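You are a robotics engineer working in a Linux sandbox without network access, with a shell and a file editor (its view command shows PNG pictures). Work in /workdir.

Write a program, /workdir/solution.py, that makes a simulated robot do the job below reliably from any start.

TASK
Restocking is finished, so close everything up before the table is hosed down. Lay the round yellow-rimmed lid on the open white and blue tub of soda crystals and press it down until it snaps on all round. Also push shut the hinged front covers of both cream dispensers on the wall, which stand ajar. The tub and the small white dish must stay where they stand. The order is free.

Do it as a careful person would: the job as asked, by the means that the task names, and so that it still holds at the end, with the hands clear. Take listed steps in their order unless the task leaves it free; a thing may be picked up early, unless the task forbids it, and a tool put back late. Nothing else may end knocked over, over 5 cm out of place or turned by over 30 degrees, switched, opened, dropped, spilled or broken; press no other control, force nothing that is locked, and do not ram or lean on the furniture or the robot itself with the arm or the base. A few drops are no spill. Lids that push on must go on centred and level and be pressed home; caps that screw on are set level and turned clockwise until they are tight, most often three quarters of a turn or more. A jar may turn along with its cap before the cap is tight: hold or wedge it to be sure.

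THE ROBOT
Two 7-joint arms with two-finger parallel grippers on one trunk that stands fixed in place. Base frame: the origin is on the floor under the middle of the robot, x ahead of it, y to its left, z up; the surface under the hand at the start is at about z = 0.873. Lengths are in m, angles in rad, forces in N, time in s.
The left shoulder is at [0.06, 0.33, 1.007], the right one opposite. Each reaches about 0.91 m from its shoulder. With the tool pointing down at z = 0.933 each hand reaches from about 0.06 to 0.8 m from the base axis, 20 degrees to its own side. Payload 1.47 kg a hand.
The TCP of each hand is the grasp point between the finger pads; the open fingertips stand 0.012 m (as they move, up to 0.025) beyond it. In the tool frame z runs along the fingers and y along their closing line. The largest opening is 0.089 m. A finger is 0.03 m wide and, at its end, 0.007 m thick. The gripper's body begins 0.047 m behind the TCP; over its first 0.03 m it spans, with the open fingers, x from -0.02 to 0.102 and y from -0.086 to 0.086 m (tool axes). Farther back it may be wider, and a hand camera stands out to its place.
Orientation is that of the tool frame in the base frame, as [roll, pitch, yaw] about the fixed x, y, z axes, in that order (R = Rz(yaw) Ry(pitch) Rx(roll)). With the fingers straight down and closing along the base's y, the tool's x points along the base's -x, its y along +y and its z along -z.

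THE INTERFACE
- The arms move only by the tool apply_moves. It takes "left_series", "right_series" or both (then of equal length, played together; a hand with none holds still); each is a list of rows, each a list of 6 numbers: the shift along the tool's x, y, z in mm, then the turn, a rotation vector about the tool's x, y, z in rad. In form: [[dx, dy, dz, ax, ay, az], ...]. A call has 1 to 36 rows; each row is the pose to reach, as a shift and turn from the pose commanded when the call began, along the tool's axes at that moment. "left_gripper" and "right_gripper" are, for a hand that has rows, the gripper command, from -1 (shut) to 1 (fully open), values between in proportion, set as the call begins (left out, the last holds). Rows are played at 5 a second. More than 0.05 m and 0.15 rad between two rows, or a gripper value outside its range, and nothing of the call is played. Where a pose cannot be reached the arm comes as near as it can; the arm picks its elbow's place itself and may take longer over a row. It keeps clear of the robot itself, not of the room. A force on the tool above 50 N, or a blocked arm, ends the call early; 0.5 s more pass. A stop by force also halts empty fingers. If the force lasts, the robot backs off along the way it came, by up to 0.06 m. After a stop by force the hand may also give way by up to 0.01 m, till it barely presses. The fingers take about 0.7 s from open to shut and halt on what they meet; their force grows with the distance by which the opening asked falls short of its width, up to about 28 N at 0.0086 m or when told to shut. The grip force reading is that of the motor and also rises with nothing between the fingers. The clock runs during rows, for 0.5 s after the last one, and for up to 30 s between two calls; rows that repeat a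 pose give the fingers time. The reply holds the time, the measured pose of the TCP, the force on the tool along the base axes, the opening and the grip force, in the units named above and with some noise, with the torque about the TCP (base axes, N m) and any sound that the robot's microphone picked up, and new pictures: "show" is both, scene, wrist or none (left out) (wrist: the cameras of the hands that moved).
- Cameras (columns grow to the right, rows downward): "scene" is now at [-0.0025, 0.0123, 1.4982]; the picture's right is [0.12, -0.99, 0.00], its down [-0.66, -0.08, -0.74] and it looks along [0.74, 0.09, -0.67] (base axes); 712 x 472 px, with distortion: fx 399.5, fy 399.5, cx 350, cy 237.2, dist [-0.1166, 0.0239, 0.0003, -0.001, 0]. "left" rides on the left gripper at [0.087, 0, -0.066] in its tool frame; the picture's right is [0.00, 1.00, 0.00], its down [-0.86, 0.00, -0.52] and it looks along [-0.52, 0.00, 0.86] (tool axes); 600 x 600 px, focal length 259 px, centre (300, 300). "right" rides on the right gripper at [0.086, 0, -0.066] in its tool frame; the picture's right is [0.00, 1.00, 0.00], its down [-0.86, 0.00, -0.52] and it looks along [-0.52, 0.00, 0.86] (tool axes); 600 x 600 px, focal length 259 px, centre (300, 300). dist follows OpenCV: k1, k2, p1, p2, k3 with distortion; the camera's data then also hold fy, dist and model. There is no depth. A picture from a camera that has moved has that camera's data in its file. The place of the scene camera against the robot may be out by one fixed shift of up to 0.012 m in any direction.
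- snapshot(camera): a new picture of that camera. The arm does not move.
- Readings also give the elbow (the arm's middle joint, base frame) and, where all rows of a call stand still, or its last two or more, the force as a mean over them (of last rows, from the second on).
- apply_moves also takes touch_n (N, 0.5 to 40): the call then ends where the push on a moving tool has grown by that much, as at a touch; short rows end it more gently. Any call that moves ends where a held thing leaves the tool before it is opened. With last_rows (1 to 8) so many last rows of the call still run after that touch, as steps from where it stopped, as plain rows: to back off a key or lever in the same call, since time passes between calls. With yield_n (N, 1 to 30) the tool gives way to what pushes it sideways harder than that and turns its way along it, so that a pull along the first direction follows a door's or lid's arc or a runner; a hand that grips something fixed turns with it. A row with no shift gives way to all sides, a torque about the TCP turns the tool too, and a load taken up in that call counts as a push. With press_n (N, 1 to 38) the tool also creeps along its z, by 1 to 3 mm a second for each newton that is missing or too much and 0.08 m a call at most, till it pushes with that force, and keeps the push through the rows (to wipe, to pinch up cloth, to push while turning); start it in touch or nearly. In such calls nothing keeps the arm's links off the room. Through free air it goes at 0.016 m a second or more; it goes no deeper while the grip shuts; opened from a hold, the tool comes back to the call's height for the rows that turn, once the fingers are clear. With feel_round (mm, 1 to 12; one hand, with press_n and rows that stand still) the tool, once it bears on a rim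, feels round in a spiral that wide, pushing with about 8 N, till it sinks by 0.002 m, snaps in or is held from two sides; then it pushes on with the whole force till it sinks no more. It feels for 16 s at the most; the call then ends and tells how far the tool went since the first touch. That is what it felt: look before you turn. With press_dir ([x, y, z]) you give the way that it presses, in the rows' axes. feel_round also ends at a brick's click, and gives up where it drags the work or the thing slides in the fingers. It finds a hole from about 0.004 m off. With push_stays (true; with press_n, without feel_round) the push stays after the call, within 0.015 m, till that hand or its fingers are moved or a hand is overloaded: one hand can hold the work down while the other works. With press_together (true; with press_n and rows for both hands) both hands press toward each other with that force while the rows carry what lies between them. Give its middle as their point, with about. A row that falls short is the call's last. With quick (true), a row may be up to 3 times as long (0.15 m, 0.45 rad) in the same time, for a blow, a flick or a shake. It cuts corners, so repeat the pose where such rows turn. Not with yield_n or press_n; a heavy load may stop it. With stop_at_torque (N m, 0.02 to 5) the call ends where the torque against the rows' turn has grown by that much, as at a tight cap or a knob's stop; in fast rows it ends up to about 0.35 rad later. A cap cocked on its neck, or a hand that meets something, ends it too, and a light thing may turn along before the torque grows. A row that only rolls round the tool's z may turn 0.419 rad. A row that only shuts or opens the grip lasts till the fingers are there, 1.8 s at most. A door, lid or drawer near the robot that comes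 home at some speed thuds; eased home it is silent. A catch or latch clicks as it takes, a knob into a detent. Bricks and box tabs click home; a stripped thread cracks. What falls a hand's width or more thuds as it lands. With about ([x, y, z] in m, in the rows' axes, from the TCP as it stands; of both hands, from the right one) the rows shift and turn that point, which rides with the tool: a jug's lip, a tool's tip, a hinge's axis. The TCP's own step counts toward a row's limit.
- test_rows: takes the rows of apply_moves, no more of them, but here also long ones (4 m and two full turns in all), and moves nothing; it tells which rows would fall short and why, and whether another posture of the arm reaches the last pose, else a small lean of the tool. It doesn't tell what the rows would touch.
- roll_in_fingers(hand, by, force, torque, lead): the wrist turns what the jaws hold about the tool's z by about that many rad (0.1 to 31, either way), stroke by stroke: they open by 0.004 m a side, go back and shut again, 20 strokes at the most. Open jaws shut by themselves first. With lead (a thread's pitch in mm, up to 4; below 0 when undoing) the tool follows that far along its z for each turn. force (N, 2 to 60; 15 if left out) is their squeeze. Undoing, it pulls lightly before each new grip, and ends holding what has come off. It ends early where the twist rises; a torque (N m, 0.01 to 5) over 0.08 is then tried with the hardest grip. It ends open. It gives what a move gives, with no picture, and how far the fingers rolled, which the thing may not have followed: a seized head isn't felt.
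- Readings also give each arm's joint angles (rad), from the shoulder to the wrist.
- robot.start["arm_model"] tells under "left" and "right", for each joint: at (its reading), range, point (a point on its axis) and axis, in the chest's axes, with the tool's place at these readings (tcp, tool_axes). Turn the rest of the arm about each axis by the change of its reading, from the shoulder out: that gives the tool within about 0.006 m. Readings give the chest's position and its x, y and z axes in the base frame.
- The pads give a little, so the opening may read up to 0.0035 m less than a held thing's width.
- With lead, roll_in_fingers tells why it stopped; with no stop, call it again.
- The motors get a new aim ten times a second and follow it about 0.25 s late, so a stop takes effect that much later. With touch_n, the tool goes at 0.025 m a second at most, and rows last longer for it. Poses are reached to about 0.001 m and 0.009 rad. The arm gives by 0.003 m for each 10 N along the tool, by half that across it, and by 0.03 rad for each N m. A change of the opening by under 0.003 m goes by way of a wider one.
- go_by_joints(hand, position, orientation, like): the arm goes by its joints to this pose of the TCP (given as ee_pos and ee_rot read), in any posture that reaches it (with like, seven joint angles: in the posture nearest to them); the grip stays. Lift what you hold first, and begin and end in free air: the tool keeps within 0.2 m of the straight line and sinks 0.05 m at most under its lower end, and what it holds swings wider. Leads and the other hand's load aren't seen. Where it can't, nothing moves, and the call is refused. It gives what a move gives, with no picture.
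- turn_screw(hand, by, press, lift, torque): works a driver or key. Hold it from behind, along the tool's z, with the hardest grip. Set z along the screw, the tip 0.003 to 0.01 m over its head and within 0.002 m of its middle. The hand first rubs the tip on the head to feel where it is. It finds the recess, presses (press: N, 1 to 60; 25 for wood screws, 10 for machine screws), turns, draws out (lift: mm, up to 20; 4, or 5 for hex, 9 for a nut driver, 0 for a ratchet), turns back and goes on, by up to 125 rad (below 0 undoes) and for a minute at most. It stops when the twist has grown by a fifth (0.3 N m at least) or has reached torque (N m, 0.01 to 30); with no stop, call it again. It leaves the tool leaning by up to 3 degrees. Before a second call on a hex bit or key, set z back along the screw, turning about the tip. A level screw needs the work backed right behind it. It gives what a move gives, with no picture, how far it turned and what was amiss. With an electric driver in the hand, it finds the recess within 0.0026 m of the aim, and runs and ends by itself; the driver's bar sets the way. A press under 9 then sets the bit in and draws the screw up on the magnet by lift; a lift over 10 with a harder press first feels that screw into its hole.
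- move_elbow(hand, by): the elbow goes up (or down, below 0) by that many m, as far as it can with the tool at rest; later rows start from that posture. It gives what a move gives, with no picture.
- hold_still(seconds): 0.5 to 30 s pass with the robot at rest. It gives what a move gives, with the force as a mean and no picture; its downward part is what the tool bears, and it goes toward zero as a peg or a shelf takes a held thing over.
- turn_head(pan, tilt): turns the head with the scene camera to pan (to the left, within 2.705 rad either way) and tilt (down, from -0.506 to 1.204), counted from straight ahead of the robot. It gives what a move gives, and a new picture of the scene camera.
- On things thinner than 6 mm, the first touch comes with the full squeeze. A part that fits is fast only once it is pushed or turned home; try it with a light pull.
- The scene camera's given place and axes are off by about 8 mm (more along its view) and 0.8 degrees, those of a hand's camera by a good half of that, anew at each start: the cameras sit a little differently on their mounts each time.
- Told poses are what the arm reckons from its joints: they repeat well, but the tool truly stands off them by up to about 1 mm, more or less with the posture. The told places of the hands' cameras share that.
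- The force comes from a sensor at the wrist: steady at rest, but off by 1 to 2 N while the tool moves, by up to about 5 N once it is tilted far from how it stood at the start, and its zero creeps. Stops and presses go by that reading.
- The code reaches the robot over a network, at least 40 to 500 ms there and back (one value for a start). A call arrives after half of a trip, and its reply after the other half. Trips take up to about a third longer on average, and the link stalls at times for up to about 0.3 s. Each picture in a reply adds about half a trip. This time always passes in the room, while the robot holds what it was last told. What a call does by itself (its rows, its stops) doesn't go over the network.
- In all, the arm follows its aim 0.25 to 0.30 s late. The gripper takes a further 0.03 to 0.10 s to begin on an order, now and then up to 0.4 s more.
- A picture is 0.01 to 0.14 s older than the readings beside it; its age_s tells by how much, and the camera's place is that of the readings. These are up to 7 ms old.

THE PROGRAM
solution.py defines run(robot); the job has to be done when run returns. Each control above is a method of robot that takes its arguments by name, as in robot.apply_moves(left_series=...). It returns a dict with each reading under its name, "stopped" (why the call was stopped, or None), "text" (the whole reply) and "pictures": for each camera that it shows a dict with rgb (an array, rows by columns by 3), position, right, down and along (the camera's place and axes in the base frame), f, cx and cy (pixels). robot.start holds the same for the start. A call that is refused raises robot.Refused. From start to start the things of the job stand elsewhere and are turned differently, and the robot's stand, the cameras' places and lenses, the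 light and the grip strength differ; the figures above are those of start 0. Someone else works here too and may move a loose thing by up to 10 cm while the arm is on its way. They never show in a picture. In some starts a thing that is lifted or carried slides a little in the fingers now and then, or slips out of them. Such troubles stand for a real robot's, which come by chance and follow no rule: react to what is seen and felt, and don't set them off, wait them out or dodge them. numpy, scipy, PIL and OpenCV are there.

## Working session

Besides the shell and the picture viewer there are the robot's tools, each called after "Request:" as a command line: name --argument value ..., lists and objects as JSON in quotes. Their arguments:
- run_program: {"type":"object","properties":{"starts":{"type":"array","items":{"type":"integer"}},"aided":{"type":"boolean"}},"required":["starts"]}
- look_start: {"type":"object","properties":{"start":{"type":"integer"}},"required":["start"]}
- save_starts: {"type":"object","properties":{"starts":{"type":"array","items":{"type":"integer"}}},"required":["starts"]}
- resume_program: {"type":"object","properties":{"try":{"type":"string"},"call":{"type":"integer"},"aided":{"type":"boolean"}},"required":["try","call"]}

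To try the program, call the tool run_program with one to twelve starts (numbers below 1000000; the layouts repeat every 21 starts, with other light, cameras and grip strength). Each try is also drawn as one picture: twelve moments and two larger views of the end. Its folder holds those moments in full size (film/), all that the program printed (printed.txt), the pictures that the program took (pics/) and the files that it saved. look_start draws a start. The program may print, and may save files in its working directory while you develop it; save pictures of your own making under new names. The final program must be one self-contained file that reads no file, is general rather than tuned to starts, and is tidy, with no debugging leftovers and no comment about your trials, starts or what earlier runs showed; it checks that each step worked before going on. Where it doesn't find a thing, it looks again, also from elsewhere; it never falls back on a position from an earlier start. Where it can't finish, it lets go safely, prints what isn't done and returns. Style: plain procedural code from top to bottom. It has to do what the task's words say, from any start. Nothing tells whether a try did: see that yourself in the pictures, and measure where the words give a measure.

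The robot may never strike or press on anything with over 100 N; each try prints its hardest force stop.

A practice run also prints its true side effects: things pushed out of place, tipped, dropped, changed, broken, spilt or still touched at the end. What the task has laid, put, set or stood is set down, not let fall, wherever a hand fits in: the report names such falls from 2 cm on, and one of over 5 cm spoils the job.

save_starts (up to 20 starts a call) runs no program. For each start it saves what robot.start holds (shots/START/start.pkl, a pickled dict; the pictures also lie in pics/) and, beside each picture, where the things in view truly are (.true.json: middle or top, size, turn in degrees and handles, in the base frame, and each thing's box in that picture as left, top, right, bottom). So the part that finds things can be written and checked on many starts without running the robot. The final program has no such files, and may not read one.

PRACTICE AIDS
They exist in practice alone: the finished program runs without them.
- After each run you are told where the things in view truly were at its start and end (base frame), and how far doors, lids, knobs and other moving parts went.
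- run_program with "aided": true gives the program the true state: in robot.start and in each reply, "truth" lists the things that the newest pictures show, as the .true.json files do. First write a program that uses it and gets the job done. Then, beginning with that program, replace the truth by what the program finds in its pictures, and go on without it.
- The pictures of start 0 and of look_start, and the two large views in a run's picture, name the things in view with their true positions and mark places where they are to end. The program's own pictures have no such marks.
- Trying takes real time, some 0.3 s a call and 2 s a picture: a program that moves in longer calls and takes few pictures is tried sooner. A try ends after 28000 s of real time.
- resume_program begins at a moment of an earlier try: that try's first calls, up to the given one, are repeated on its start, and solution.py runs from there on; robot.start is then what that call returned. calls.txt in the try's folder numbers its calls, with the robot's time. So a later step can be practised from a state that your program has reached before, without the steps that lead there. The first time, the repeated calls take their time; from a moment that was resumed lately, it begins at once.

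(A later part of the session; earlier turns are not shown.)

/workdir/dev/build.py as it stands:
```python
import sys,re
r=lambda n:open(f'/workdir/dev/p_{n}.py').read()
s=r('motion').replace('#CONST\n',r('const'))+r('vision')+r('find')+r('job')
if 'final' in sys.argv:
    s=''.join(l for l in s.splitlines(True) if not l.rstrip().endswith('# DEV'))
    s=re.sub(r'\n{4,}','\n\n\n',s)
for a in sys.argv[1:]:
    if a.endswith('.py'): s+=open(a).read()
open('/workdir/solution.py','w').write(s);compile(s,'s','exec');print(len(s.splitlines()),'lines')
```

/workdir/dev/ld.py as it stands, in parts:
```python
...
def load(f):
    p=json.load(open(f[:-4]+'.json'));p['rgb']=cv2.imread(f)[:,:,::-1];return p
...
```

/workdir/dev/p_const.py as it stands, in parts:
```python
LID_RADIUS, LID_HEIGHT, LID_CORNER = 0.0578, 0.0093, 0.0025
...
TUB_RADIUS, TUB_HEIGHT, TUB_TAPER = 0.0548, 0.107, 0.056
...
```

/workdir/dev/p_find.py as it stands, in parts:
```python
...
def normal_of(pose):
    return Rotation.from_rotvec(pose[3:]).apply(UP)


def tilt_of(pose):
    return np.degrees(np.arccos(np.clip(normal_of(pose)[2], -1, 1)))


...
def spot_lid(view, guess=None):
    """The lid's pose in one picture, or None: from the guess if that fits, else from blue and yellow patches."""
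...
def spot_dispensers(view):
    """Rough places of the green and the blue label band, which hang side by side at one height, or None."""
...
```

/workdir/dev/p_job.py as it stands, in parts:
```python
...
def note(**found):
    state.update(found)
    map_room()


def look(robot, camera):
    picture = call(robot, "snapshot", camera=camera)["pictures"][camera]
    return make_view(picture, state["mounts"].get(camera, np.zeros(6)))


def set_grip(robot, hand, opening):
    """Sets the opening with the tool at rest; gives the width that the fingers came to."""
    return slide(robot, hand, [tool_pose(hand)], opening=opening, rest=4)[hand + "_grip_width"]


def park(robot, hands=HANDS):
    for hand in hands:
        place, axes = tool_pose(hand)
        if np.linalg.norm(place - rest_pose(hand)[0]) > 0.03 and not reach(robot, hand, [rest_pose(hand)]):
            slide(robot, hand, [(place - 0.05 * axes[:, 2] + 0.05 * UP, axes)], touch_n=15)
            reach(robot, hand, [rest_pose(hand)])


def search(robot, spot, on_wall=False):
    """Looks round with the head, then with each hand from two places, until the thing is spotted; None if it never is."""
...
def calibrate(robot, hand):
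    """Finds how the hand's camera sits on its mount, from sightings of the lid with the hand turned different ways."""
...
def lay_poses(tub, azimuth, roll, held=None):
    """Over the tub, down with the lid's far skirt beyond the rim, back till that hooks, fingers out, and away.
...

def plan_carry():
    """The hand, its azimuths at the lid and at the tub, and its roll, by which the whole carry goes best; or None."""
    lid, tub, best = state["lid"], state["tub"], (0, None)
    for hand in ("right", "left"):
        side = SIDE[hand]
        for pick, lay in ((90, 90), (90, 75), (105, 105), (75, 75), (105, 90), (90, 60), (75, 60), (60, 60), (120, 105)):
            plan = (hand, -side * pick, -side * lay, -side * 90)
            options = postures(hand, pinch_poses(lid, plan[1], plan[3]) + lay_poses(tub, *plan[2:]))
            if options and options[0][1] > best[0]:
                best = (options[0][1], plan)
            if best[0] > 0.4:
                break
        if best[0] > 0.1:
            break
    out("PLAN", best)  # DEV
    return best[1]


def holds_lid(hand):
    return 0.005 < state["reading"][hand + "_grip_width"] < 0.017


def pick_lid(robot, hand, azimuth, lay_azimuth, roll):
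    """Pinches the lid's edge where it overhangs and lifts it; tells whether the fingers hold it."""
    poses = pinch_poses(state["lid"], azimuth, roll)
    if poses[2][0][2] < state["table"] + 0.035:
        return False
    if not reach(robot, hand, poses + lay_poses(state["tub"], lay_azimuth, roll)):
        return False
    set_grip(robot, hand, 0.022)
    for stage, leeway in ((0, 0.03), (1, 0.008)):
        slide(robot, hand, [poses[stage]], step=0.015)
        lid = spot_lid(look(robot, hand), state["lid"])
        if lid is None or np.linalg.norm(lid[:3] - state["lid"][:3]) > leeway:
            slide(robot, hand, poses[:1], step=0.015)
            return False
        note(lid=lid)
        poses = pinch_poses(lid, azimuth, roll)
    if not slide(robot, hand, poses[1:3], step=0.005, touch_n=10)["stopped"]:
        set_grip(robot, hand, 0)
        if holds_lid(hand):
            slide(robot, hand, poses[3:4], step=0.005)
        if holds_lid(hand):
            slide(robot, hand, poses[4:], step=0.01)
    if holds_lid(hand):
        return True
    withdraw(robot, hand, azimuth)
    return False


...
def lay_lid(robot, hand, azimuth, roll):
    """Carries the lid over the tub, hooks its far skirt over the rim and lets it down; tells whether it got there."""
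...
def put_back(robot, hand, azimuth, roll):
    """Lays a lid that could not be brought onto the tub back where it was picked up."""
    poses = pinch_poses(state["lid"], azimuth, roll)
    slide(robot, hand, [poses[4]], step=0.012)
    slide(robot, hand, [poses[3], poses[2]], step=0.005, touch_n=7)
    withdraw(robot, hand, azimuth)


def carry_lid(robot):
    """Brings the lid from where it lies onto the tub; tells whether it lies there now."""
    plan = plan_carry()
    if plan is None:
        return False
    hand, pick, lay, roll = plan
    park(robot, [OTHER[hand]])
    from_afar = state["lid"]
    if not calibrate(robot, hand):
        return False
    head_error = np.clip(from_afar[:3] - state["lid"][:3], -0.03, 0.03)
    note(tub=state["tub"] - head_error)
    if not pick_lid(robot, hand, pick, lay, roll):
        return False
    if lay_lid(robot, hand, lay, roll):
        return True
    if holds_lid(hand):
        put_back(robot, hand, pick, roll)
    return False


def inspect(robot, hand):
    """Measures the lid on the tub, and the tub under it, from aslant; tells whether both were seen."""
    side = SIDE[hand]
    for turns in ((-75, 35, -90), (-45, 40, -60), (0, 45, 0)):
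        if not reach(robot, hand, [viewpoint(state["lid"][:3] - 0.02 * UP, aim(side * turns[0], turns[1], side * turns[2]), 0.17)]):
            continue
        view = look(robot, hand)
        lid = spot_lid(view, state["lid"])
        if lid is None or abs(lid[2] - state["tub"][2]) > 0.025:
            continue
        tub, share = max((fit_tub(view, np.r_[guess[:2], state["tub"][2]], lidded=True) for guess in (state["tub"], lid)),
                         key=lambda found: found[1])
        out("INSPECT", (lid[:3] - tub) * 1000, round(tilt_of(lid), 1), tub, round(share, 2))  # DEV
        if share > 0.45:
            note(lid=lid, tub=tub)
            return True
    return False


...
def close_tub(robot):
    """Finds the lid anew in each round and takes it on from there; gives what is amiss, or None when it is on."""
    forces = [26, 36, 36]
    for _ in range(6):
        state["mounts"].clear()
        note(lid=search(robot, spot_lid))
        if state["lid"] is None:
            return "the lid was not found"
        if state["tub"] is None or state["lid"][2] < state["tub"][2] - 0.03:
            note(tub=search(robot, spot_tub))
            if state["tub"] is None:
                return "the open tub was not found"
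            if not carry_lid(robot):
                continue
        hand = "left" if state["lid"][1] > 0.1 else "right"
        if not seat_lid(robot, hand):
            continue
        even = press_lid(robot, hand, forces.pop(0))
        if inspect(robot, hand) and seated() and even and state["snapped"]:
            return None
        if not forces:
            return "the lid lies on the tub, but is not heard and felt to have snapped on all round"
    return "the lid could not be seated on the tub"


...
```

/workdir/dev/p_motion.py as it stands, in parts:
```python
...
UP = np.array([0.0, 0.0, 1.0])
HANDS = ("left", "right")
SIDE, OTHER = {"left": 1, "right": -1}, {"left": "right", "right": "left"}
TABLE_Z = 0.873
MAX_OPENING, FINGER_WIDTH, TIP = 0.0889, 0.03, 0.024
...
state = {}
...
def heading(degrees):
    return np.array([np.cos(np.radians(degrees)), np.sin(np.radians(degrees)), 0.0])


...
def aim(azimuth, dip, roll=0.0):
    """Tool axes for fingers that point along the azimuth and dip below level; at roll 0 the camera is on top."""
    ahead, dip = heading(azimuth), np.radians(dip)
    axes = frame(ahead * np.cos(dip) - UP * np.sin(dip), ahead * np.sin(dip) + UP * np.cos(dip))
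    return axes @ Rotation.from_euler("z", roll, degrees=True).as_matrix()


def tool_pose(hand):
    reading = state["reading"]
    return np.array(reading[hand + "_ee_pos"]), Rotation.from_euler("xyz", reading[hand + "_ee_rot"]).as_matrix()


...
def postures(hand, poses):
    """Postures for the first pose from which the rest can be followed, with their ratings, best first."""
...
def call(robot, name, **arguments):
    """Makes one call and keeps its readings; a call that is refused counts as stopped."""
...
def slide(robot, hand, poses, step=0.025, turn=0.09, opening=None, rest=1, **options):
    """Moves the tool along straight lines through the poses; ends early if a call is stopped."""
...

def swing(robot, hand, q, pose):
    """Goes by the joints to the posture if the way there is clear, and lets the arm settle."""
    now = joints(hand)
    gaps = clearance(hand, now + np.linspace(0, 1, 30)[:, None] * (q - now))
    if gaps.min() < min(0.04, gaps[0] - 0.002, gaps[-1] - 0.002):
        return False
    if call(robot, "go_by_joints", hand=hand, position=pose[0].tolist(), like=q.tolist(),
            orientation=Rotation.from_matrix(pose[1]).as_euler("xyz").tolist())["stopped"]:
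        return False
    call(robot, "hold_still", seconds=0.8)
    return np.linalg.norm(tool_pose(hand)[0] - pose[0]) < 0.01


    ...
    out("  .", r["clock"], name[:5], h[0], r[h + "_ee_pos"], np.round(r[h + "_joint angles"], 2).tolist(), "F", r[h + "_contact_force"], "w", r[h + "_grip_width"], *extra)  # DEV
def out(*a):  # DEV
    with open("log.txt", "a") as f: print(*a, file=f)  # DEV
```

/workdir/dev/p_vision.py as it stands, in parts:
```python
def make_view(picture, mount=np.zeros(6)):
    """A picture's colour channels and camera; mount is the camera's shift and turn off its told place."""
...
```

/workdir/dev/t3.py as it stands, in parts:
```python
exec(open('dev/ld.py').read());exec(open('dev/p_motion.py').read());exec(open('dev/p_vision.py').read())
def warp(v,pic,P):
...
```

```bash
cd /workdir && cmp solution.py dev/solution_v015.py && echo same_as_v015; grep -n "head_error\|def likely_tubs" dev/p_*.py; grep -E "^(down|near|press |lift|carry)|T lid" runs/005_start0/printed.txt | head -24 | cut -c1-260; grep -n "def tipoff" -A2 runs/005_start0/solution.py
```

```text
same_as_v015
dev/p_find.py:57:def likely_tubs(view):
dev/p_job.py:238:    head_error = np.clip(from_afar[:3] - state["lid"][:3], -0.03, 0.03)
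dev/p_job.py:239:    note(tub=state["tub"] - head_error)
down l [0.3965, 0.2239, 0.9295] q [-1.28, -1.4, 1.1, 2.39, 1.1, 1.75, 0.6] F [0.1, 0.1, 0.0] w 0.0403 0.0
down r [0.3382, 0.0642, 0.9193] q [0.79, -0.12, 0.25, 2.5, 1.71, 0.16, -1.82] F [1.0, -1.0, 0.8] w 0.0403 0.0
    T lid [0.37, 0.15, 0.914] tilt 0 [0.909, 0.918]  {'yaw': -90.0}
near l [0.3947, 0.2168, 0.9293] q [-1.27, -1.4, 1.1, 2.39, 1.11, 1.75, 0.62] F [0.0, 0.3, 0.0] w 0.0403 0.1
near r [0.3419, 0.0716, 0.9201] q [0.79, -0.09, 0.26, 2.47, 1.73, 0.14, -1.84] F [1.2, -0.7, 0.5] w 0.0403 0.1
press l [0.3932, 0.2153, 0.9298] q [-1.26, -1.41, 1.1, 2.4, 1.1, 1.75, 0.62] F [3.0, 7.9, 0.4] w 0.0403 0.6
press r [0.3432, 0.0731, 0.9199] q [0.79, -0.09, 0.26, 2.47, 1.72, 0.15, -1.84] F [-2.3, -8.4, 2.8] w 0.0408 1.8
    T lid [0.37, 0.15, 0.914] tilt 0 [0.909, 0.919]  {'yaw': -89.0}
lift l [0.394, 0.2155, 1.0288] q [-1.3, -1.24, 0.92, 2.18, 0.9, 1.86, 0.66] F [1.9, 7.4, 0.1] w 0.0403 0.9
lift r [0.3429, 0.0733, 1.0195] q [0.64, -0.34, 0.32, 2.5, 0.97, 0.32, -1.06] F [-0.7, -8.0, 0.6] w 0.04 0.9
    T lid [0.37, 0.151, 1.013] tilt 0 [1.008, 1.019]  {'yaw': -89.0}
carry l [0.5813, 0.3488, 1.027] q [-2.08, -0.9, 1.43, 1.61, 0.9, 1.68, 0.6] F [3.3, 4.8, 0.4] w 0.0403 0.1
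carry r [0.5564, 0.2821, 1.0245] q [0.73, 0.66, 0.18, 1.3, 0.37, 0.46, -0.67] F [-2.4, -5.7, 0.2] w 0.0395 0.0
    T lid [0.421, 0.189, 0.903] tilt 26 [0.862, 0.943]  {'yaw': -99.0}
    T lid [0.421, 0.189, 0.903] tilt 26 [0.862, 0.943]  {'yaw': -99.0}
    T lid [0.421, 0.189, 0.903] tilt 26 [0.862, 0.943]  {'yaw': -99.0}
    T lid [0.421, 0.189, 0.903] tilt 26 [0.862, 0.943]  {'yaw': -99.0}
    T lid [0.421, 0.189, 0.903] tilt 26 [0.862, 0.943]  {'yaw': -99.0}
    T lid [0.421, 0.189, 0.903] tilt 26 [0.862, 0.943]  {'yaw': -99.0}
    T lid [0.421, 0.189, 0.903] tilt 26 [0.862, 0.943]  {'yaw': -99.0}
    T lid [0.421, 0.189, 0.903] tilt 26 [0.862, 0.943]  {'yaw': -99.0}
    T lid [0.421, 0.189, 0.903] tilt 26 [0.862, 0.943]  {'yaw': -99.0}
    T lid [0.421, 0.189, 0.903] tilt 26 [0.862, 0.943]  {'yaw': -99.0}
    T lid [0.421, 0.189, 0.903] tilt 26 [0.862, 0.943]  {'yaw': -99.0}
33:def tipoff(w):
34-    a=np.arcsin(np.clip((w/2+0.026-0.035)/0.055,-1,1))
35-    return 0.0591+0.055*np.cos(a)+0.061-0.15-0.0004
```

```bash
cd /workdir && cp -r dev /tmp/dev_backup_before_rescue && python - <<'EOF'
def sub(f,a,b):
    s=open(f).read(); assert s.count(a)==1,(f,a,s.count(a)); open(f,'w').write(s.replace(a,b))
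J='dev/p_job.py';M='dev/p_motion.py'
sub(M,'''def swing(robot, hand, q, pose):''','''def shift_both(robot, shifts, **options):
    """Shifts the two tools slowly and in step, each by its own vector; tells whether they got there."""
    count = int(max(4, np.ceil(np.linalg.norm(shifts, axis=1).max() / 0.004)))
    for first in range(0, count, 36):
        shares = np.arange(1, min(36, count - first) + 1)[:, None] / count
        series = {hand + "_series": (shares * np.r_[1000 * tool_pose(hand)[1].T @ shift, 0, 0, 0]).tolist()
                  for hand, shift in zip(HANDS, shifts)}
        if call(robot, "apply_moves", **series, **options)["stopped"]:
            return False
    return True


def swing(robot, hand, q, pose):''')
sub(M,'''def out(*a):  # DEV''','''    if "left_series" in arguments and "right_series" in arguments: out("  .    and r", r["right_ee_pos"], np.round(r["right_joint angles"], 2).tolist(), "F", r["right_contact_force"])  # DEV
def out(*a):  # DEV''')
sub(J,'''    if poses[2][0][2] < state["table"] + 0.035:
        return False
''','')
sub(J,'''def plan_carry():''','''def plan_carry(robot):''')
sub(J,'''        side = SIDE[hand]
        for pick, lay in''','''        side = SIDE[hand]
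        park(robot, [OTHER[hand]])
        for pick, lay in''')
s=open(J).read();a=s.index("def carry_lid");b=s.index("def inspect")
s=s[:a]+'''def squeeze_poses(hand, azimuth, route):
    """For each place of the lid on the route, the pose with the lower finger's end a little short of its skirt."""
    axes = aim(azimuth, 60, -90 * SIDE[hand])
    offset = 0.015 * aim(azimuth, 60)[:, 0] - TIP * axes[:, 2] - (LID_RADIUS + 0.008) * heading(azimuth)
    return [(place + offset, axes, "lid", "table") for place in route]


def plan_squeeze(route):
    """The right hand's azimuth for a squeeze across the lid that misses the dish, with both hands' poses and postures."""
    for azimuth in sorted(range(0, 180, 10), key=lambda azimuth: abs(azimuth - 90)):
        fingers = route[1] + np.outer([-0.16, -0.11, -0.065, 0.065, 0.11, 0.16], heading(azimuth))
        if abs(normal_of(state["lid"]) @ heading(azimuth)) > 0.05 or np.linalg.norm(fingers - route[-1], axis=1).min() < 0.078:
            continue
        poses = {hand: squeeze_poses(hand, azimuth + 180 * (hand == "left"), route) for hand in HANDS}
        options = {hand: postures(hand, poses[hand]) for hand in HANDS}
        out("SQUEEZE", azimuth, [[round(float(r), 2) for _, r in o[:3]] for o in options.values()])  # DEV
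        if all(options.values()):
            return azimuth, poses, options
    return None


def restore_lid(robot, perch):
    """Squeezes a fallen lid between both hands and sets it back on the dish, where its edge can be pinched."""
    lid, height = state["lid"][:3], state["table"] + TUB_HEIGHT + 0.025
    route = np.array([np.r_[lid[:2], height], lid, np.r_[lid[:2], height], np.r_[perch[:2], height], perch + 0.002 * UP])
    park(robot)
    plan = plan_squeeze(route)
    if plan is None:
        return
    azimuth, poses, options = plan
    for hand in HANDS:
        set_grip(robot, hand, 0.03)
        if not any(swing(robot, hand, q, poses[hand][0]) for q, _ in options[hand]):
            return
    seen = spot_lid(look(robot, next(iter(state["mounts"]))), state["lid"])
    if seen is None or np.linalg.norm(seen[:3] - lid) > 0.005:
        return
    inward = np.outer([-1, 1], heading(azimuth))
    if not any(slide(robot, hand, poses[hand][1:2], step=0.005, touch_n=8)["stopped"] for hand in HANDS):
        shift_both(robot, 0.008 * inward)
        for shift in [0 * UP, *np.diff(route[1:], axis=0)]:
            (left, _), (right, axes) = tool_pose("left"), tool_pose("right")
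            middle = axes.T @ ((left + right) / 2 - right + (lid - poses["right"][1][0]) * UP)
            if (np.linalg.norm(left - right) < 1.5 * LID_RADIUS
                    or not shift_both(robot, [shift, shift], press_together=True, press_n=12, about=middle.tolist())):
                break
    shift_both(robot, -0.015 * inward)
    shift_both(robot, [0.1 * UP, 0.1 * UP])


def carry_lid(robot):
    """Brings the lid from where it lies onto the tub; tells whether it lies there now."""
    from_afar = state["lid"][:3]
    if not any(calibrate(robot, hand) for hand in (HANDS if from_afar[1] > 0.25 else HANDS[::-1])):
        return False
    head_error = from_afar - state["lid"][:3]
    if np.linalg.norm(head_error) > 0.05:
        return False
    note(tub=state["tub"] - head_error)
    if state["lid"][2] < state["table"] + 0.033 or tilt_of(state["lid"]) > 10:
        restore_lid(robot, state["perch"] - head_error)
        return False
    state["perch"] = from_afar
    plan = plan_carry(robot)
    if plan is None:
        return False
    hand, pick, lay, roll = plan
    park(robot, [OTHER[hand]])
    if not ((hand in state["mounts"] or calibrate(robot, hand)) and pick_lid(robot, hand, pick, lay, roll)):
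        return False
    if lay_lid(robot, hand, lay, roll):
        return True
    if holds_lid(hand):
        put_back(robot, hand, pick, roll)
    return False


'''+s[b:]
open(J,'w').write(s)
sub(J,'''            return "the lid was not found"
''','''            return "the lid was not found"
        state.setdefault("perch", state["lid"][:3])
''')
EOF
cat > dev/h3.py <<'EOF'


def run(robot):
    import pickle
    s0 = pickle.load(open("/workdir/shots/0/start.pkl", "rb")) if "arm_model" not in robot.start else robot.start
    state.clear()
    note(reading={**s0, **robot.start}, arms=s0["arm_model"], chest=np.array(s0["chest position"]),
         table=TABLE_Z, lid=None, tub=None, bands=None, mounts={}, snapped=False)
    note(bands=spot_dispensers(make_view(s0["pictures"]["scene"])) if 0 else search(robot, spot_dispensers, on_wall=True))
    note(lid=search(robot, spot_lid), tub=np.array([0.571, 0.32, 0.98]))
    calibrate(robot, "right")
    restore_lid(robot, np.array([0.37, 0.15, 0.9137]))
    search(robot, spot_lid)
EOF
python dev/build.py dev/h3.py
```

```text
1038 lines
```

Request:
resume_program --try "013_start0" --call 12 --aided true

```text
start 0: the program ran to its end; ended at 133 s after 35 calls; force stops 0; side effects: none; picture: runs/016_start0/film.png
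truly, at the start (base frame, m): sanitiser dispenser cover middle [0.825, 0.302, 1.247], turned to 45.0 degrees (shut 0.0, open 110.0); soda crystals tub middle [0.571, 0.32, 0.927], turned 66.0 degrees; soap dispenser cover middle [0.825, 0.412, 1.247], turned to 45.0 degrees (shut 0.0, open 110.0); lid middle [0.37, 0.15, 0.914], turned -90.0 degrees
truly, at the end (base frame, m): sanitiser dispenser cover middle [0.825, 0.302, 1.247], turned to 45.0 degrees (shut 0.0, open 110.0); soda crystals tub middle [0.571, 0.32, 0.927], turned 66.0 degrees; soap dispenser cover middle [0.825, 0.412, 1.247], turned to 45.0 degrees (shut 0.0, open 110.0); lid middle [0.369, 0.151, 0.914], turned -91.0 degrees
truly, parts that move: sanitiser dispenser cover turns from 0 (shut) to 110 (open) degrees: 45 at the start, 45 to 45 on the way, 45 at the end; soap dispenser cover turns from 0 (shut) to 110 (open) degrees: 45 at the start, 45 to 45 on the way, 45 at the end
```

```bash
cd /workdir && sed -n '/^CAL/,$p' runs/016_start0/log.txt | cut -c1-260
```

```text
CAL right [ 0.418  -0.0555  0.8777] [ 4.4388 -1.1375 -4.0245  1.872   1.2843  0.2052] res [ 0.2279  0.182  -0.4972 -0.1223 -0.0889  0.1489 -0.1896 -0.2047  0.484   0.0841  0.1116 -0.1357]
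  . 63.9 go_by r [0.2695, -0.4197, 1.22] [0.26, -0.73, -0.3, 1.85, -0.21, 1.99, -1.27] F [-0.1, -0.1, -0.4] w 0.0195
  . 65.2 hold_ r [0.2697, -0.4197, 1.2199] [0.26, -0.73, -0.3, 1.85, -0.21, 1.99, -1.27] F [0.0, 0.0, -0.5] w 0.0195
SQUEEZE 80 [[0.14, 0.14, 0.14], [1.0, 1.0, 1.0]]
  . 67.6 apply l [0.2701, 0.4199, 1.2199] [0.3, -0.73, -0.31, 1.85, -0.23, 1.99, -1.25] F [0.0, 0.1, 0.2] w 0.0296
  . 70.0 go_by l [0.4289, 0.008, 1.0334] [0.45, -0.11, 0.06, 2.08, 0.58, 1.06, 0.09] F [0.1, 0.0, -0.8] w 0.0296
  . 71.4 hold_ l [0.4291, 0.0084, 1.0337] [0.45, -0.11, 0.06, 2.08, 0.58, 1.06, 0.09] F [-0.2, 0.1, -1.0] w 0.0296
  . 73.2 apply r [0.2699, -0.42, 1.2201] [0.26, -0.72, -0.3, 1.85, -0.21, 1.99, -1.27] F [0.1, 0.1, -0.3] w 0.0296
  . 75.6 go_by r [0.4067, -0.1194, 1.0327] [0.24, -0.46, 0.08, 2.4, 0.59, 1.01, 0.22] F [0.7, -0.1, -0.2] w 0.0296
  . 77.0 hold_ r [0.4068, -0.1195, 1.0332] [0.24, -0.46, 0.08, 2.4, 0.59, 1.01, 0.22] F [0.8, 0.0, 0.0] w 0.0296
  . pic right
lid [ 0.4178 -0.0552  0.8777  0.0009  0.0055  0.    ] 0.92 1
  . 83.1 apply l [0.4294, 0.0083, 0.906] [0.47, 0.04, 0.09, 2.26, 0.73, 0.77, -0.13] F [0.3, -0.2, -0.9] w 0.0296
  . 89.1 apply r [0.407, -0.1194, 0.9058] [0.31, -0.27, 0.08, 2.61, 0.79, 0.67, -0.04] F [0.9, 0.0, 0.1] w 0.0296
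  . 90.5 apply l [0.428, -0.0, 0.9057] [0.48, 0.05, 0.1, 2.25, 0.73, 0.76, -0.12] F [-0.1, 0.3, -0.9] w 0.0296
  .    and r [0.4084, -0.1113, 0.9063] [0.32, -0.26, 0.09, 2.6, 0.8, 0.66, -0.02] F [0.4, -0.1, 0.2]
  . 91.9 apply l [0.4284, -0.0011, 0.9058] [0.48, 0.06, 0.1, 2.25, 0.71, 0.76, -0.09] F [-0.7, 12.9, 1.4] w 0.0317
  .    and r [0.411, -0.1089, 0.9067] [0.32, -0.25, 0.1, 2.59, 0.78, 0.65, 0.0] F [0.2, -11.8, 2.8]
  . 98.9 apply l [0.4283, -0.0014, 1.0315] [0.45, -0.09, 0.09, 2.06, 0.56, 1.05, 0.12] F [0.5, 12.1, -1.0] w 0.0317
  .    and r [0.4112, -0.1089, 1.0327] [0.25, -0.43, 0.09, 2.38, 0.58, 0.99, 0.26] F [0.3, -11.8, 0.3]
  . 106.7 apply l [0.3953, 0.1379, 1.0313] [0.33, -0.38, -0.08, 2.31, 0.52, 1.22, -0.1] F [0.1, 12.3, -1.3] w 0.032
  .    and r [0.3772, 0.0304, 1.0344] [0.35, -0.3, 0.36, 2.28, 0.58, 0.81, 0.56] F [0.4, -12.3, 0.2]
  . 110.7 apply l [0.3802, 0.2033, 1.0301] [0.26, -0.47, -0.18, 2.37, 0.45, 1.31, -0.2] F [0.5, 12.4, -1.3] w 0.032
  .    and r [0.3619, 0.0959, 1.0354] [0.38, -0.18, 0.48, 2.17, 0.49, 0.73, 0.74] F [0.2, -12.8, 0.5]
  . 115.9 apply l [0.3803, 0.2031, 0.9418] [0.27, -0.38, -0.18, 2.55, 0.51, 1.07, -0.34] F [0.3, 12.2, -1.4] w 0.032
  .    and r [0.3618, 0.0957, 0.9448] [0.4, -0.05, 0.51, 2.32, 0.56, 0.46, 0.65] F [0.8, -12.4, 0.3]
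  . 117.3 apply l [0.3819, 0.2129, 0.9405] [0.26, -0.37, -0.2, 2.54, 0.51, 1.09, -0.37] F [0.1, -0.3, -1.2] w 0.0296
  .    and r [0.3573, 0.0874, 0.9461] [0.41, -0.09, 0.5, 2.35, 0.63, 0.47, 0.58] F [0.9, 0.1, -0.3]
  . 122.8 apply l [0.3816, 0.2128, 1.0411] [0.24, -0.47, -0.19, 2.34, 0.44, 1.35, -0.22] F [0.1, -0.3, -1.1] w 0.0296
  .    and r [0.3566, 0.0869, 1.0458] [0.37, -0.23, 0.47, 2.19, 0.53, 0.76, 0.71] F [0.7, -0.2, -0.3]
  . 126.3 apply l [0.2691, 0.4202, 1.2186] [0.37, -0.76, -0.34, 1.86, -0.25, 2.0, -1.21] F [0.0, -0.1, 0.0] w 0.0296
  . 131.5 apply r [0.2711, -0.4202, 1.2191] [0.49, -0.78, -0.38, 1.84, -0.28, 2.02, -1.14] F [0.0, 0.3, -0.2] w 0.0296
  . 132.6 turn_ r [0.2711, -0.4203, 1.219] [0.48, -0.78, -0.38, 1.84, -0.29, 2.02, -1.14] F [0.0, 0.4, -0.2] w 0.0296
lid [ 0.3493  0.1446  0.9242 -0.0042 -0.0008  0.    ] 1.0 3
```

View /workdir/runs/016_start0/film.png

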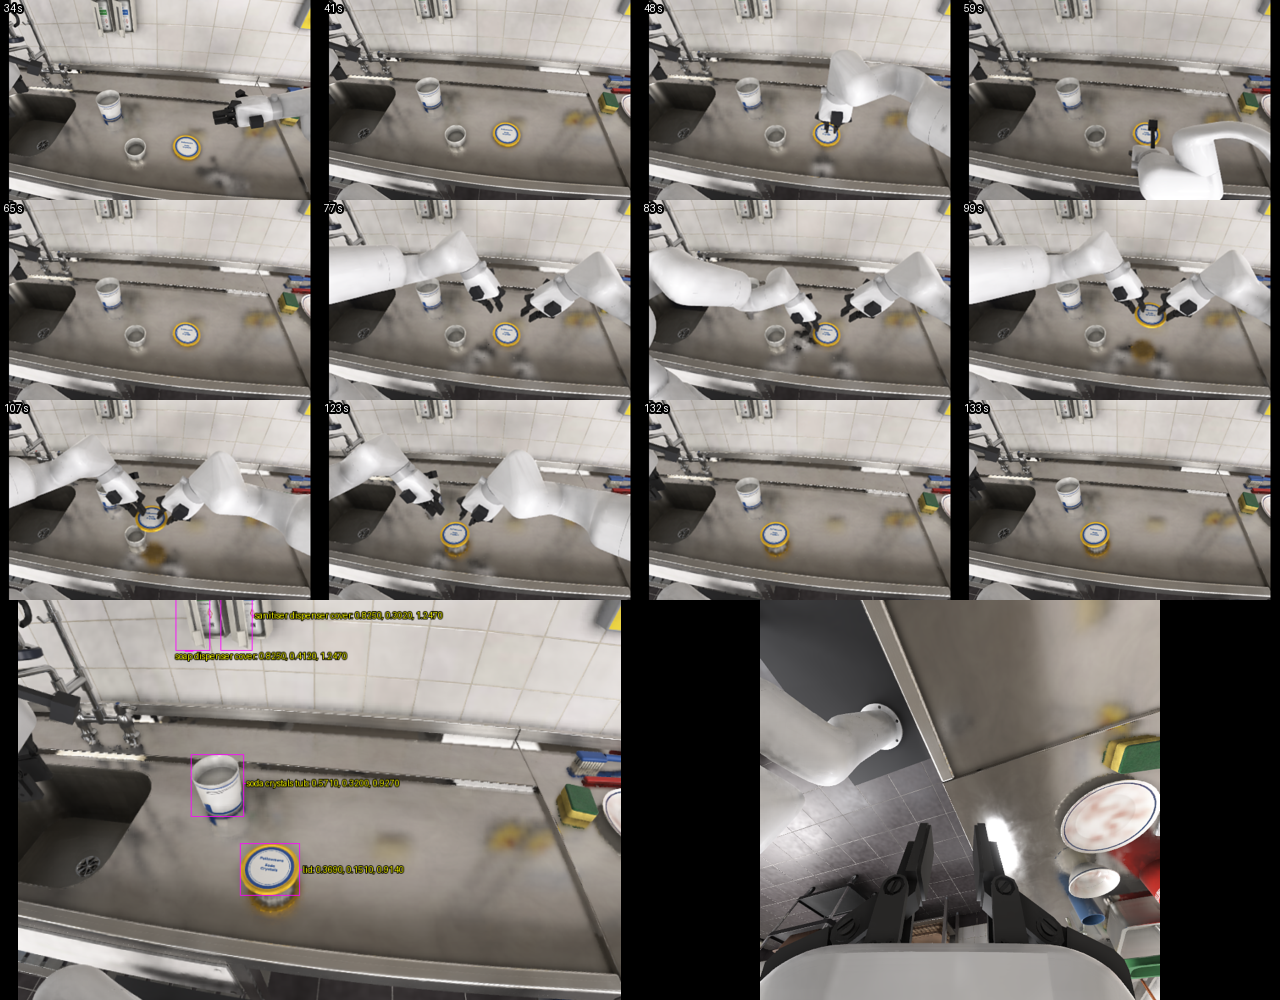

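```bash
cd /workdir && cat > dev/h4.py <<'EOF'


_lay = lay_lid


def lay_lid(robot, hand, azimuth, roll):
    if not state.get("dropped"):
        state["dropped"] = True
        share = (state["perch"][0] * 1e5) % 1
        start, end = tool_pose(hand), lay_poses(state["tub"], azimuth, roll)[0]
        out("DROP at", share)
        slide(robot, hand, [(start[0] + share * 0.9 * (end[0] - start[0]), start[1])], step=0.012)
        set_grip(robot, hand, 0.04)
        set_grip(robot, hand, 0)
    return _lay(robot, hand, azimuth, roll)


def shut_cover(robot, colour):
    return True
EOF
python dev/build.py dev/h4.py
```

```text
1044 lines
```

Request:
run_program --starts '[2,6,9,11,12,17]' --aided true

```text
start 2: the program ran to its end; ended at 299 s after 128 calls; force stops 0; side effects: none; picture: runs/017_start2/film.png
truly, at the start (base frame, m): sanitiser dispenser cover middle [0.825, 0.352, 1.247], turned to 45.0 degrees (shut 0.0, open 110.0); soda crystals tub middle [0.524, 0.42, 0.927], turned 7.0 degrees; soap dispenser cover middle [0.825, 0.462, 1.247], turned to 45.0 degrees (shut 0.0, open 110.0); lid middle [0.37, 0.2, 0.914], turned -90.0 degrees; ramekin middle [0.37, 0.2, 0.894], turned -90.0 degrees
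truly, at the end (base frame, m): sanitiser dispenser cover middle [0.825, 0.352, 1.247], turned to 45.0 degrees (shut 0.0, open 110.0); soda crystals tub middle [0.525, 0.42, 0.927], turned 7.0 degrees; soap dispenser cover middle [0.825, 0.462, 1.247], turned to 45.0 degrees (shut 0.0, open 110.0); lid middle [0.525, 0.42, 0.979], turned -87.0 degrees; ramekin middle [0.37, 0.201, 0.894], turned -91.0 degrees
truly, parts that move: sanitiser dispenser cover turns from 0 (shut) to 110 (open) degrees: 45 at the start, 45 to 45 on the way, 45 at the end; soap dispenser cover turns from 0 (shut) to 110 (open) degrees: 45 at the start, 45 to 45 on the way, 45 at the end; swing spout turns from -50 (shut) to 50 (open) degrees: 0 at the start, 0 to 0 on the way, 0 at the end; spout tap turns from 0 (shut) to 90 (open) degrees: 0 at the start, 0 to 0 on the way, 0 at the end; cold supply tap turns from 0 (shut) to 90 (open) degrees: 0 at the start, 0 to 0 on the way, 0 at the end
The lid is snapped on and both covers are shut.

start 6: the program ran to its end; ended at 153 s after 74 calls; force stops 0; side effects: none; picture: runs/017_start6/film.png
truly, at the start (base frame, m): sanitiser dispenser cover middle [0.825, 0.302, 1.247], turned to 45.0 degrees (shut 0.0, open 110.0); soda crystals tub middle [0.419, 0.38, 0.927], turned -158.0 degrees; soap dispenser cover middle [0.825, 0.412, 1.247], turned to 45.0 degrees (shut 0.0, open 110.0); lid middle [0.37, 0.15, 0.914], turned -90.0 degrees
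truly, at the end (base frame, m): sanitiser dispenser cover middle [0.825, 0.302, 1.247], turned to 45.0 degrees (shut 0.0, open 110.0); soda crystals tub middle [0.428, 0.393, 0.927], turned -157.0 degrees; soap dispenser cover middle [0.825, 0.412, 1.247], turned to 45.0 degrees (shut 0.0, open 110.0); lid middle [0.428, 0.393, 0.979], turned -90.0 degrees; ramekin middle [0.37, 0.15, 0.894], turned -90.0 degrees
truly, parts that move: sanitiser dispenser cover turns from 0 (shut) to 110 (open) degrees: 45 at the start, 45 to 45 on the way, 45 at the end; soap dispenser cover turns from 0 (shut) to 110 (open) degrees: 45 at the start, 45 to 45 on the way, 45 at the end; swing spout turns from -50 (shut) to 50 (open) degrees: 0 at the start, 0 to 0 on the way, 0 at the end; spout tap turns from 0 (shut) to 90 (open) degrees: 0 at the start, 0 to 0 on the way, 0 at the end
The lid is snapped on and both covers are shut.

start 9: the program ran to its end; ended at 175 s after 76 calls; force stops 0; side effects: none; picture: runs/017_start9/film.png
truly, at the start (base frame, m): sanitiser dispenser cover middle [0.825, -0.098, 1.247], turned to 45.0 degrees (shut 0.0, open 110.0); soda crystals tub middle [0.472, 0.057, 0.927], turned 45.0 degrees; soap dispenser cover middle [0.825, 0.012, 1.247], turned to 45.0 degrees (shut 0.0, open 110.0); lid middle [0.37, -0.25, 0.914], turned -90.0 degrees; swing spout middle [0.57, 0.383, 1.192], turned to 0.0 degrees (shut -50.0, open 50.0); ramekin middle [0.37, -0.25, 0.894], turned -90.0 degrees
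truly, at the end (base frame, m): sanitiser dispenser cover middle [0.825, -0.098, 1.247], turned to 45.0 degrees (shut 0.0, open 110.0); soda crystals tub middle [0.483, 0.065, 0.927], turned 52.0 degrees; soap dispenser cover middle [0.825, 0.012, 1.247], turned to 45.0 degrees (shut 0.0, open 110.0); swing spout middle [0.57, 0.383, 1.192], turned to 0.0 degrees (shut -50.0, open 50.0); ramekin middle [0.37, -0.25, 0.894], turned -90.0 degrees; spray gun middle [0.626, 0.383, 1.42], turned to -0.0 degrees (shut 0.0, open 24.0); spout tap middle [0.669, 0.383, 1.085], turned to 0.0 degrees (shut 0.0, open 90.0)
truly, parts that move: sanitiser dispenser cover turns from 0 (shut) to 110 (open) degrees: 45 at the start, 45 to 45 on the way, 45 at the end; soap dispenser cover turns from 0 (shut) to 110 (open) degrees: 45 at the start, 45 to 45 on the way, 45 at the end; swing spout turns from -50 (shut) to 50 (open) degrees: 0 at the start, 0 to 0 on the way, 0 at the end; spray gun turns from 0 (shut) to 24 (open) degrees: -0 at the start, -0 to -0 on the way, -0 at the end; spout tap turns from 0 (shut) to 90 (open) degrees: 0 at the start, 0 to 0 on the way, 0 at the end; cold supply tap turns from 0 (shut) to 90 (open) degrees: 0 at the start, 0 to 0 on the way, 0 at the end; spray trigger turns from 0 (shut) to 22 (open) degrees: -0 at the start, -0 to -0 on the way, -0 at the end
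The lid is snapped on and both covers are shut.

start 11: the program ran to its end; ended at 155 s after 66 calls; force stops 0; side effects: none; picture: runs/017_start11/film.png
truly, at the start (base frame, m): sanitiser dispenser cover middle [0.825, -0.198, 1.247], turned to 45.0 degrees (shut 0.0, open 110.0); soda crystals tub middle [0.53, -0.222, 0.927], turned 173.0 degrees; soap dispenser cover middle [0.825, -0.088, 1.247], turned to 45.0 degrees (shut 0.0, open 110.0); swing spout middle [0.57, 0.283, 1.192], turned to 0.0 degrees (shut -50.0, open 50.0); lid middle [0.37, -0.35, 0.914], turned -90.0 degrees; spray gun middle [0.626, 0.283, 1.42], turned to -0.0 degrees (shut 0.0, open 24.0); ramekin middle [0.37, -0.35, 0.894], turned -90.0 degrees
truly, at the end (base frame, m): sanitiser dispenser cover middle [0.825, -0.198, 1.247], turned to 45.0 degrees (shut 0.0, open 110.0); soda crystals tub middle [0.531, -0.218, 0.927], turned 169.0 degrees; soap dispenser cover middle [0.825, -0.088, 1.247], turned to 45.0 degrees (shut 0.0, open 110.0); swing spout middle [0.57, 0.283, 1.192], turned to 0.0 degrees (shut -50.0, open 50.0); ramekin middle [0.37, -0.35, 0.894], turned -90.0 degrees; lid middle [0.531, -0.218, 0.98], turned -88.0 degrees; spray gun middle [0.626, 0.283, 1.42], turned to -0.0 degrees (shut 0.0, open 24.0); spout tap middle [0.669, 0.283, 1.085], turned to 0.0 degrees (shut 0.0, open 90.0)
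truly, parts that move: sanitiser dispenser cover turns from 0 (shut) to 110 (open) degrees: 45 at the start, 45 to 45 on the way, 45 at the end; soap dispenser cover turns from 0 (shut) to 110 (open) degrees: 45 at the start, 45 to 45 on the way, 45 at the end; swing spout turns from -50 (shut) to 50 (open) degrees: 0 at the start, 0 to 0 on the way, 0 at the end; spray gun turns from 0 (shut) to 24 (open) degrees: -0 at the start, -0 to -0 on the way, -0 at the end; spout tap turns from 0 (shut) to 90 (open) degrees: 0 at the start, 0 to 0 on the way, 0 at the end
The lid is snapped on and both covers are shut.

start 12: the program ran to its end; ended at 190 s after 85 calls; force stops 0; side effects: none; picture: runs/017_start12/film.png
truly, at the start (base frame, m): sanitiser dispenser cover middle [0.825, 0.302, 1.247], turned to 45.0 degrees (shut 0.0, open 110.0); soda crystals tub middle [0.313, 0.45, 0.927], turned 9.0 degrees; soap dispenser cover middle [0.825, 0.412, 1.247], turned to 45.0 degrees (shut 0.0, open 110.0); lid middle [0.37, 0.15, 0.914], turned -90.0 degrees
truly, at the end (base frame, m): sanitiser dispenser cover middle [0.825, 0.302, 1.247], turned to 45.0 degrees (shut 0.0, open 110.0); soda crystals tub middle [0.315, 0.45, 0.927], turned 9.0 degrees; soap dispenser cover middle [0.825, 0.412, 1.247], turned to 45.0 degrees (shut 0.0, open 110.0); lid middle [0.315, 0.45, 0.979], turned -78.0 degrees; ramekin middle [0.37, 0.15, 0.894], turned -90.0 degrees
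truly, parts that move: sanitiser dispenser cover turns from 0 (shut) to 110 (open) degrees: 45 at the start, 45 to 45 on the way, 45 at the end; soap dispenser cover turns from 0 (shut) to 110 (open) degrees: 45 at the start, 45 to 45 on the way, 45 at the end; swing spout turns from -50 (shut) to 50 (open) degrees: 0 at the start, 0 to 0 on the way, 0 at the end; spout tap turns from 0 (shut) to 90 (open) degrees: 0 at the start, 0 to 0 on the way, 0 at the end
The lid is snapped on and both covers are shut.

start 17: the program ran to its end; ended at 101 s after 45 calls; force stops 0; side effects: none; picture: runs/017_start17/film.png
truly, at the start (base frame, m): sanitiser dispenser cover middle [0.825, 0.302, 1.247], turned to 45.0 degrees (shut 0.0, open 110.0); soda crystals tub middle [0.527, 0.449, 0.927], turned 94.0 degrees; soap dispenser cover middle [0.825, 0.412, 1.247], turned to 45.0 degrees (shut 0.0, open 110.0); lid middle [0.37, 0.15, 0.914], turned -90.0 degrees
truly, at the end (base frame, m): sanitiser dispenser cover middle [0.825, 0.302, 1.247], turned to 45.0 degrees (shut 0.0, open 110.0); soda crystals tub middle [0.527, 0.449, 0.927], turned 94.0 degrees; soap dispenser cover middle [0.825, 0.412, 1.247], turned to 45.0 degrees (shut 0.0, open 110.0); lid middle [0.452, 0.361, 0.878], turned 93.0 degrees; ramekin middle [0.37, 0.15, 0.894], turned -90.0 degrees
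truly, parts that move: sanitiser dispenser cover turns from 0 (shut) to 110 (open) degrees: 45 at the start, 45 to 45 on the way, 45 at the end; soap dispenser cover turns from 0 (shut) to 110 (open) degrees: 45 at the start, 45 to 45 on the way, 45 at the end; cold supply tap turns from 0 (shut) to 90 (open) degrees: 0 at the start, 0 to 0 on the way, 0 at the end; spout tap turns from 0 (shut) to 90 (open) degrees: 0 at the start, 0 to 0 on the way, 0 at the end; swing spout turns from -50 (shut) to 50 (open) degrees: 0 at the start, 0 to 0 on the way, 0 at the end
Not done: the lid was not found.
```

```bash
cd /workdir && ls && ls dev && ls runs | tail -30 && python dev/sm.py 017
```

```text
dev
pics
runs
shots
solution.py
start0
M009.pkl
a.png
ba.py
ba2.py
base.py
build.py
h1.py
h2.py
h3.py
h4.py
kin.py
ld.py
lg.py
m0.png
m1.png
mont.py
p_aid.py
p_const.py
p_find.py
p_job.py
p_motion.py
p_vision.py
sm.py
solution_v012.py
solution_v015.py
summ.py
t1.py
t10.py
t11.py
t12.py
t13.py
t14.py
t15.py
t16.py
t17.py
t18.py
t2.py
t3.py
t4.py
t5.py
t6.py
t7.py
t8.py
t9.py
012_start2005
012_start2006
012_start2007
012_start2008
012_start2009
012_start2010
012_start2011
012_start2012
012_start2013
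013_start0
014_start0
015_start3012
015_start3013
015_start3014
015_start3015
015_start3016
015_start3017
015_start3018
015_start3019
015_start3020
015_start3021
015_start3022
015_start3023
016_start0
017_start11
017_start12
017_start17
017_start2
017_start6
017_start9
11 calr0.2 plan0.7(right,90,90,90)) held(-3,15,72|0.77) held(-2,15,72|0.73) insp(0.4,0.1,-0.1,t0.5|0.89) !snap press26T insp(0.5,-0.2,0.2,t0.6|0.88)
12 calr0.1 plan0.7(right,90,90,90)) held(-6,13,78|0.72) held(-5,13,78|0.66) STOP stopped in row 8 (right hand): the held thing left the tool; the commanded pose is now the call0.3 insp(-1.2,26.2,1.4,t8.0|0.80) insp(-0.1,-0.8,-0.4,t0.2|0.90) !snap press26T insp(-0.1,-0.4,-1.7,t0.2|0.89)
17 calr0.3 plan0.7(right,90,90,90)) LID 0.43 5 LID 0.42 5 LID 0.27 3 LID 0.39 8 LID] 0.4 8 LID0.39 10 LID] 0.2 9 LID0.44 12
2 calr0.2 plan0.7(right,90,90,90)) calr0.2 calr0.2 plan0.7(right,90,90,90)) held(-0,3,72|0.86) call0.5 insp(0.1,0.2,1.4,t0.3|0.85) !snap press26T insp(0.1,0.0,-0.3,t0.3|0.85)
6 calr0.4 plan0.7(right,90,90,90)) held(4,5,77|0.19) held(4,19,72|0.66) call0.4 insp(-0.1,-0.7,-1.3,t0.5|0.65) !snap press26T insp(-0.1,-0.4,-2.4,t0.5|0.63)
9 calr0.2 plan0.7(right,90,90,90)) held(5,24,71|0.78) held(5,19,74|0.82) insp(-0.1,1.1,2.5,t3.2|0.80) insp(0.5,-0.1,-0.1,t0.4|0.79) !snap press26T insp(0.4,0.0,-1.5,t0.5|0.80)
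```

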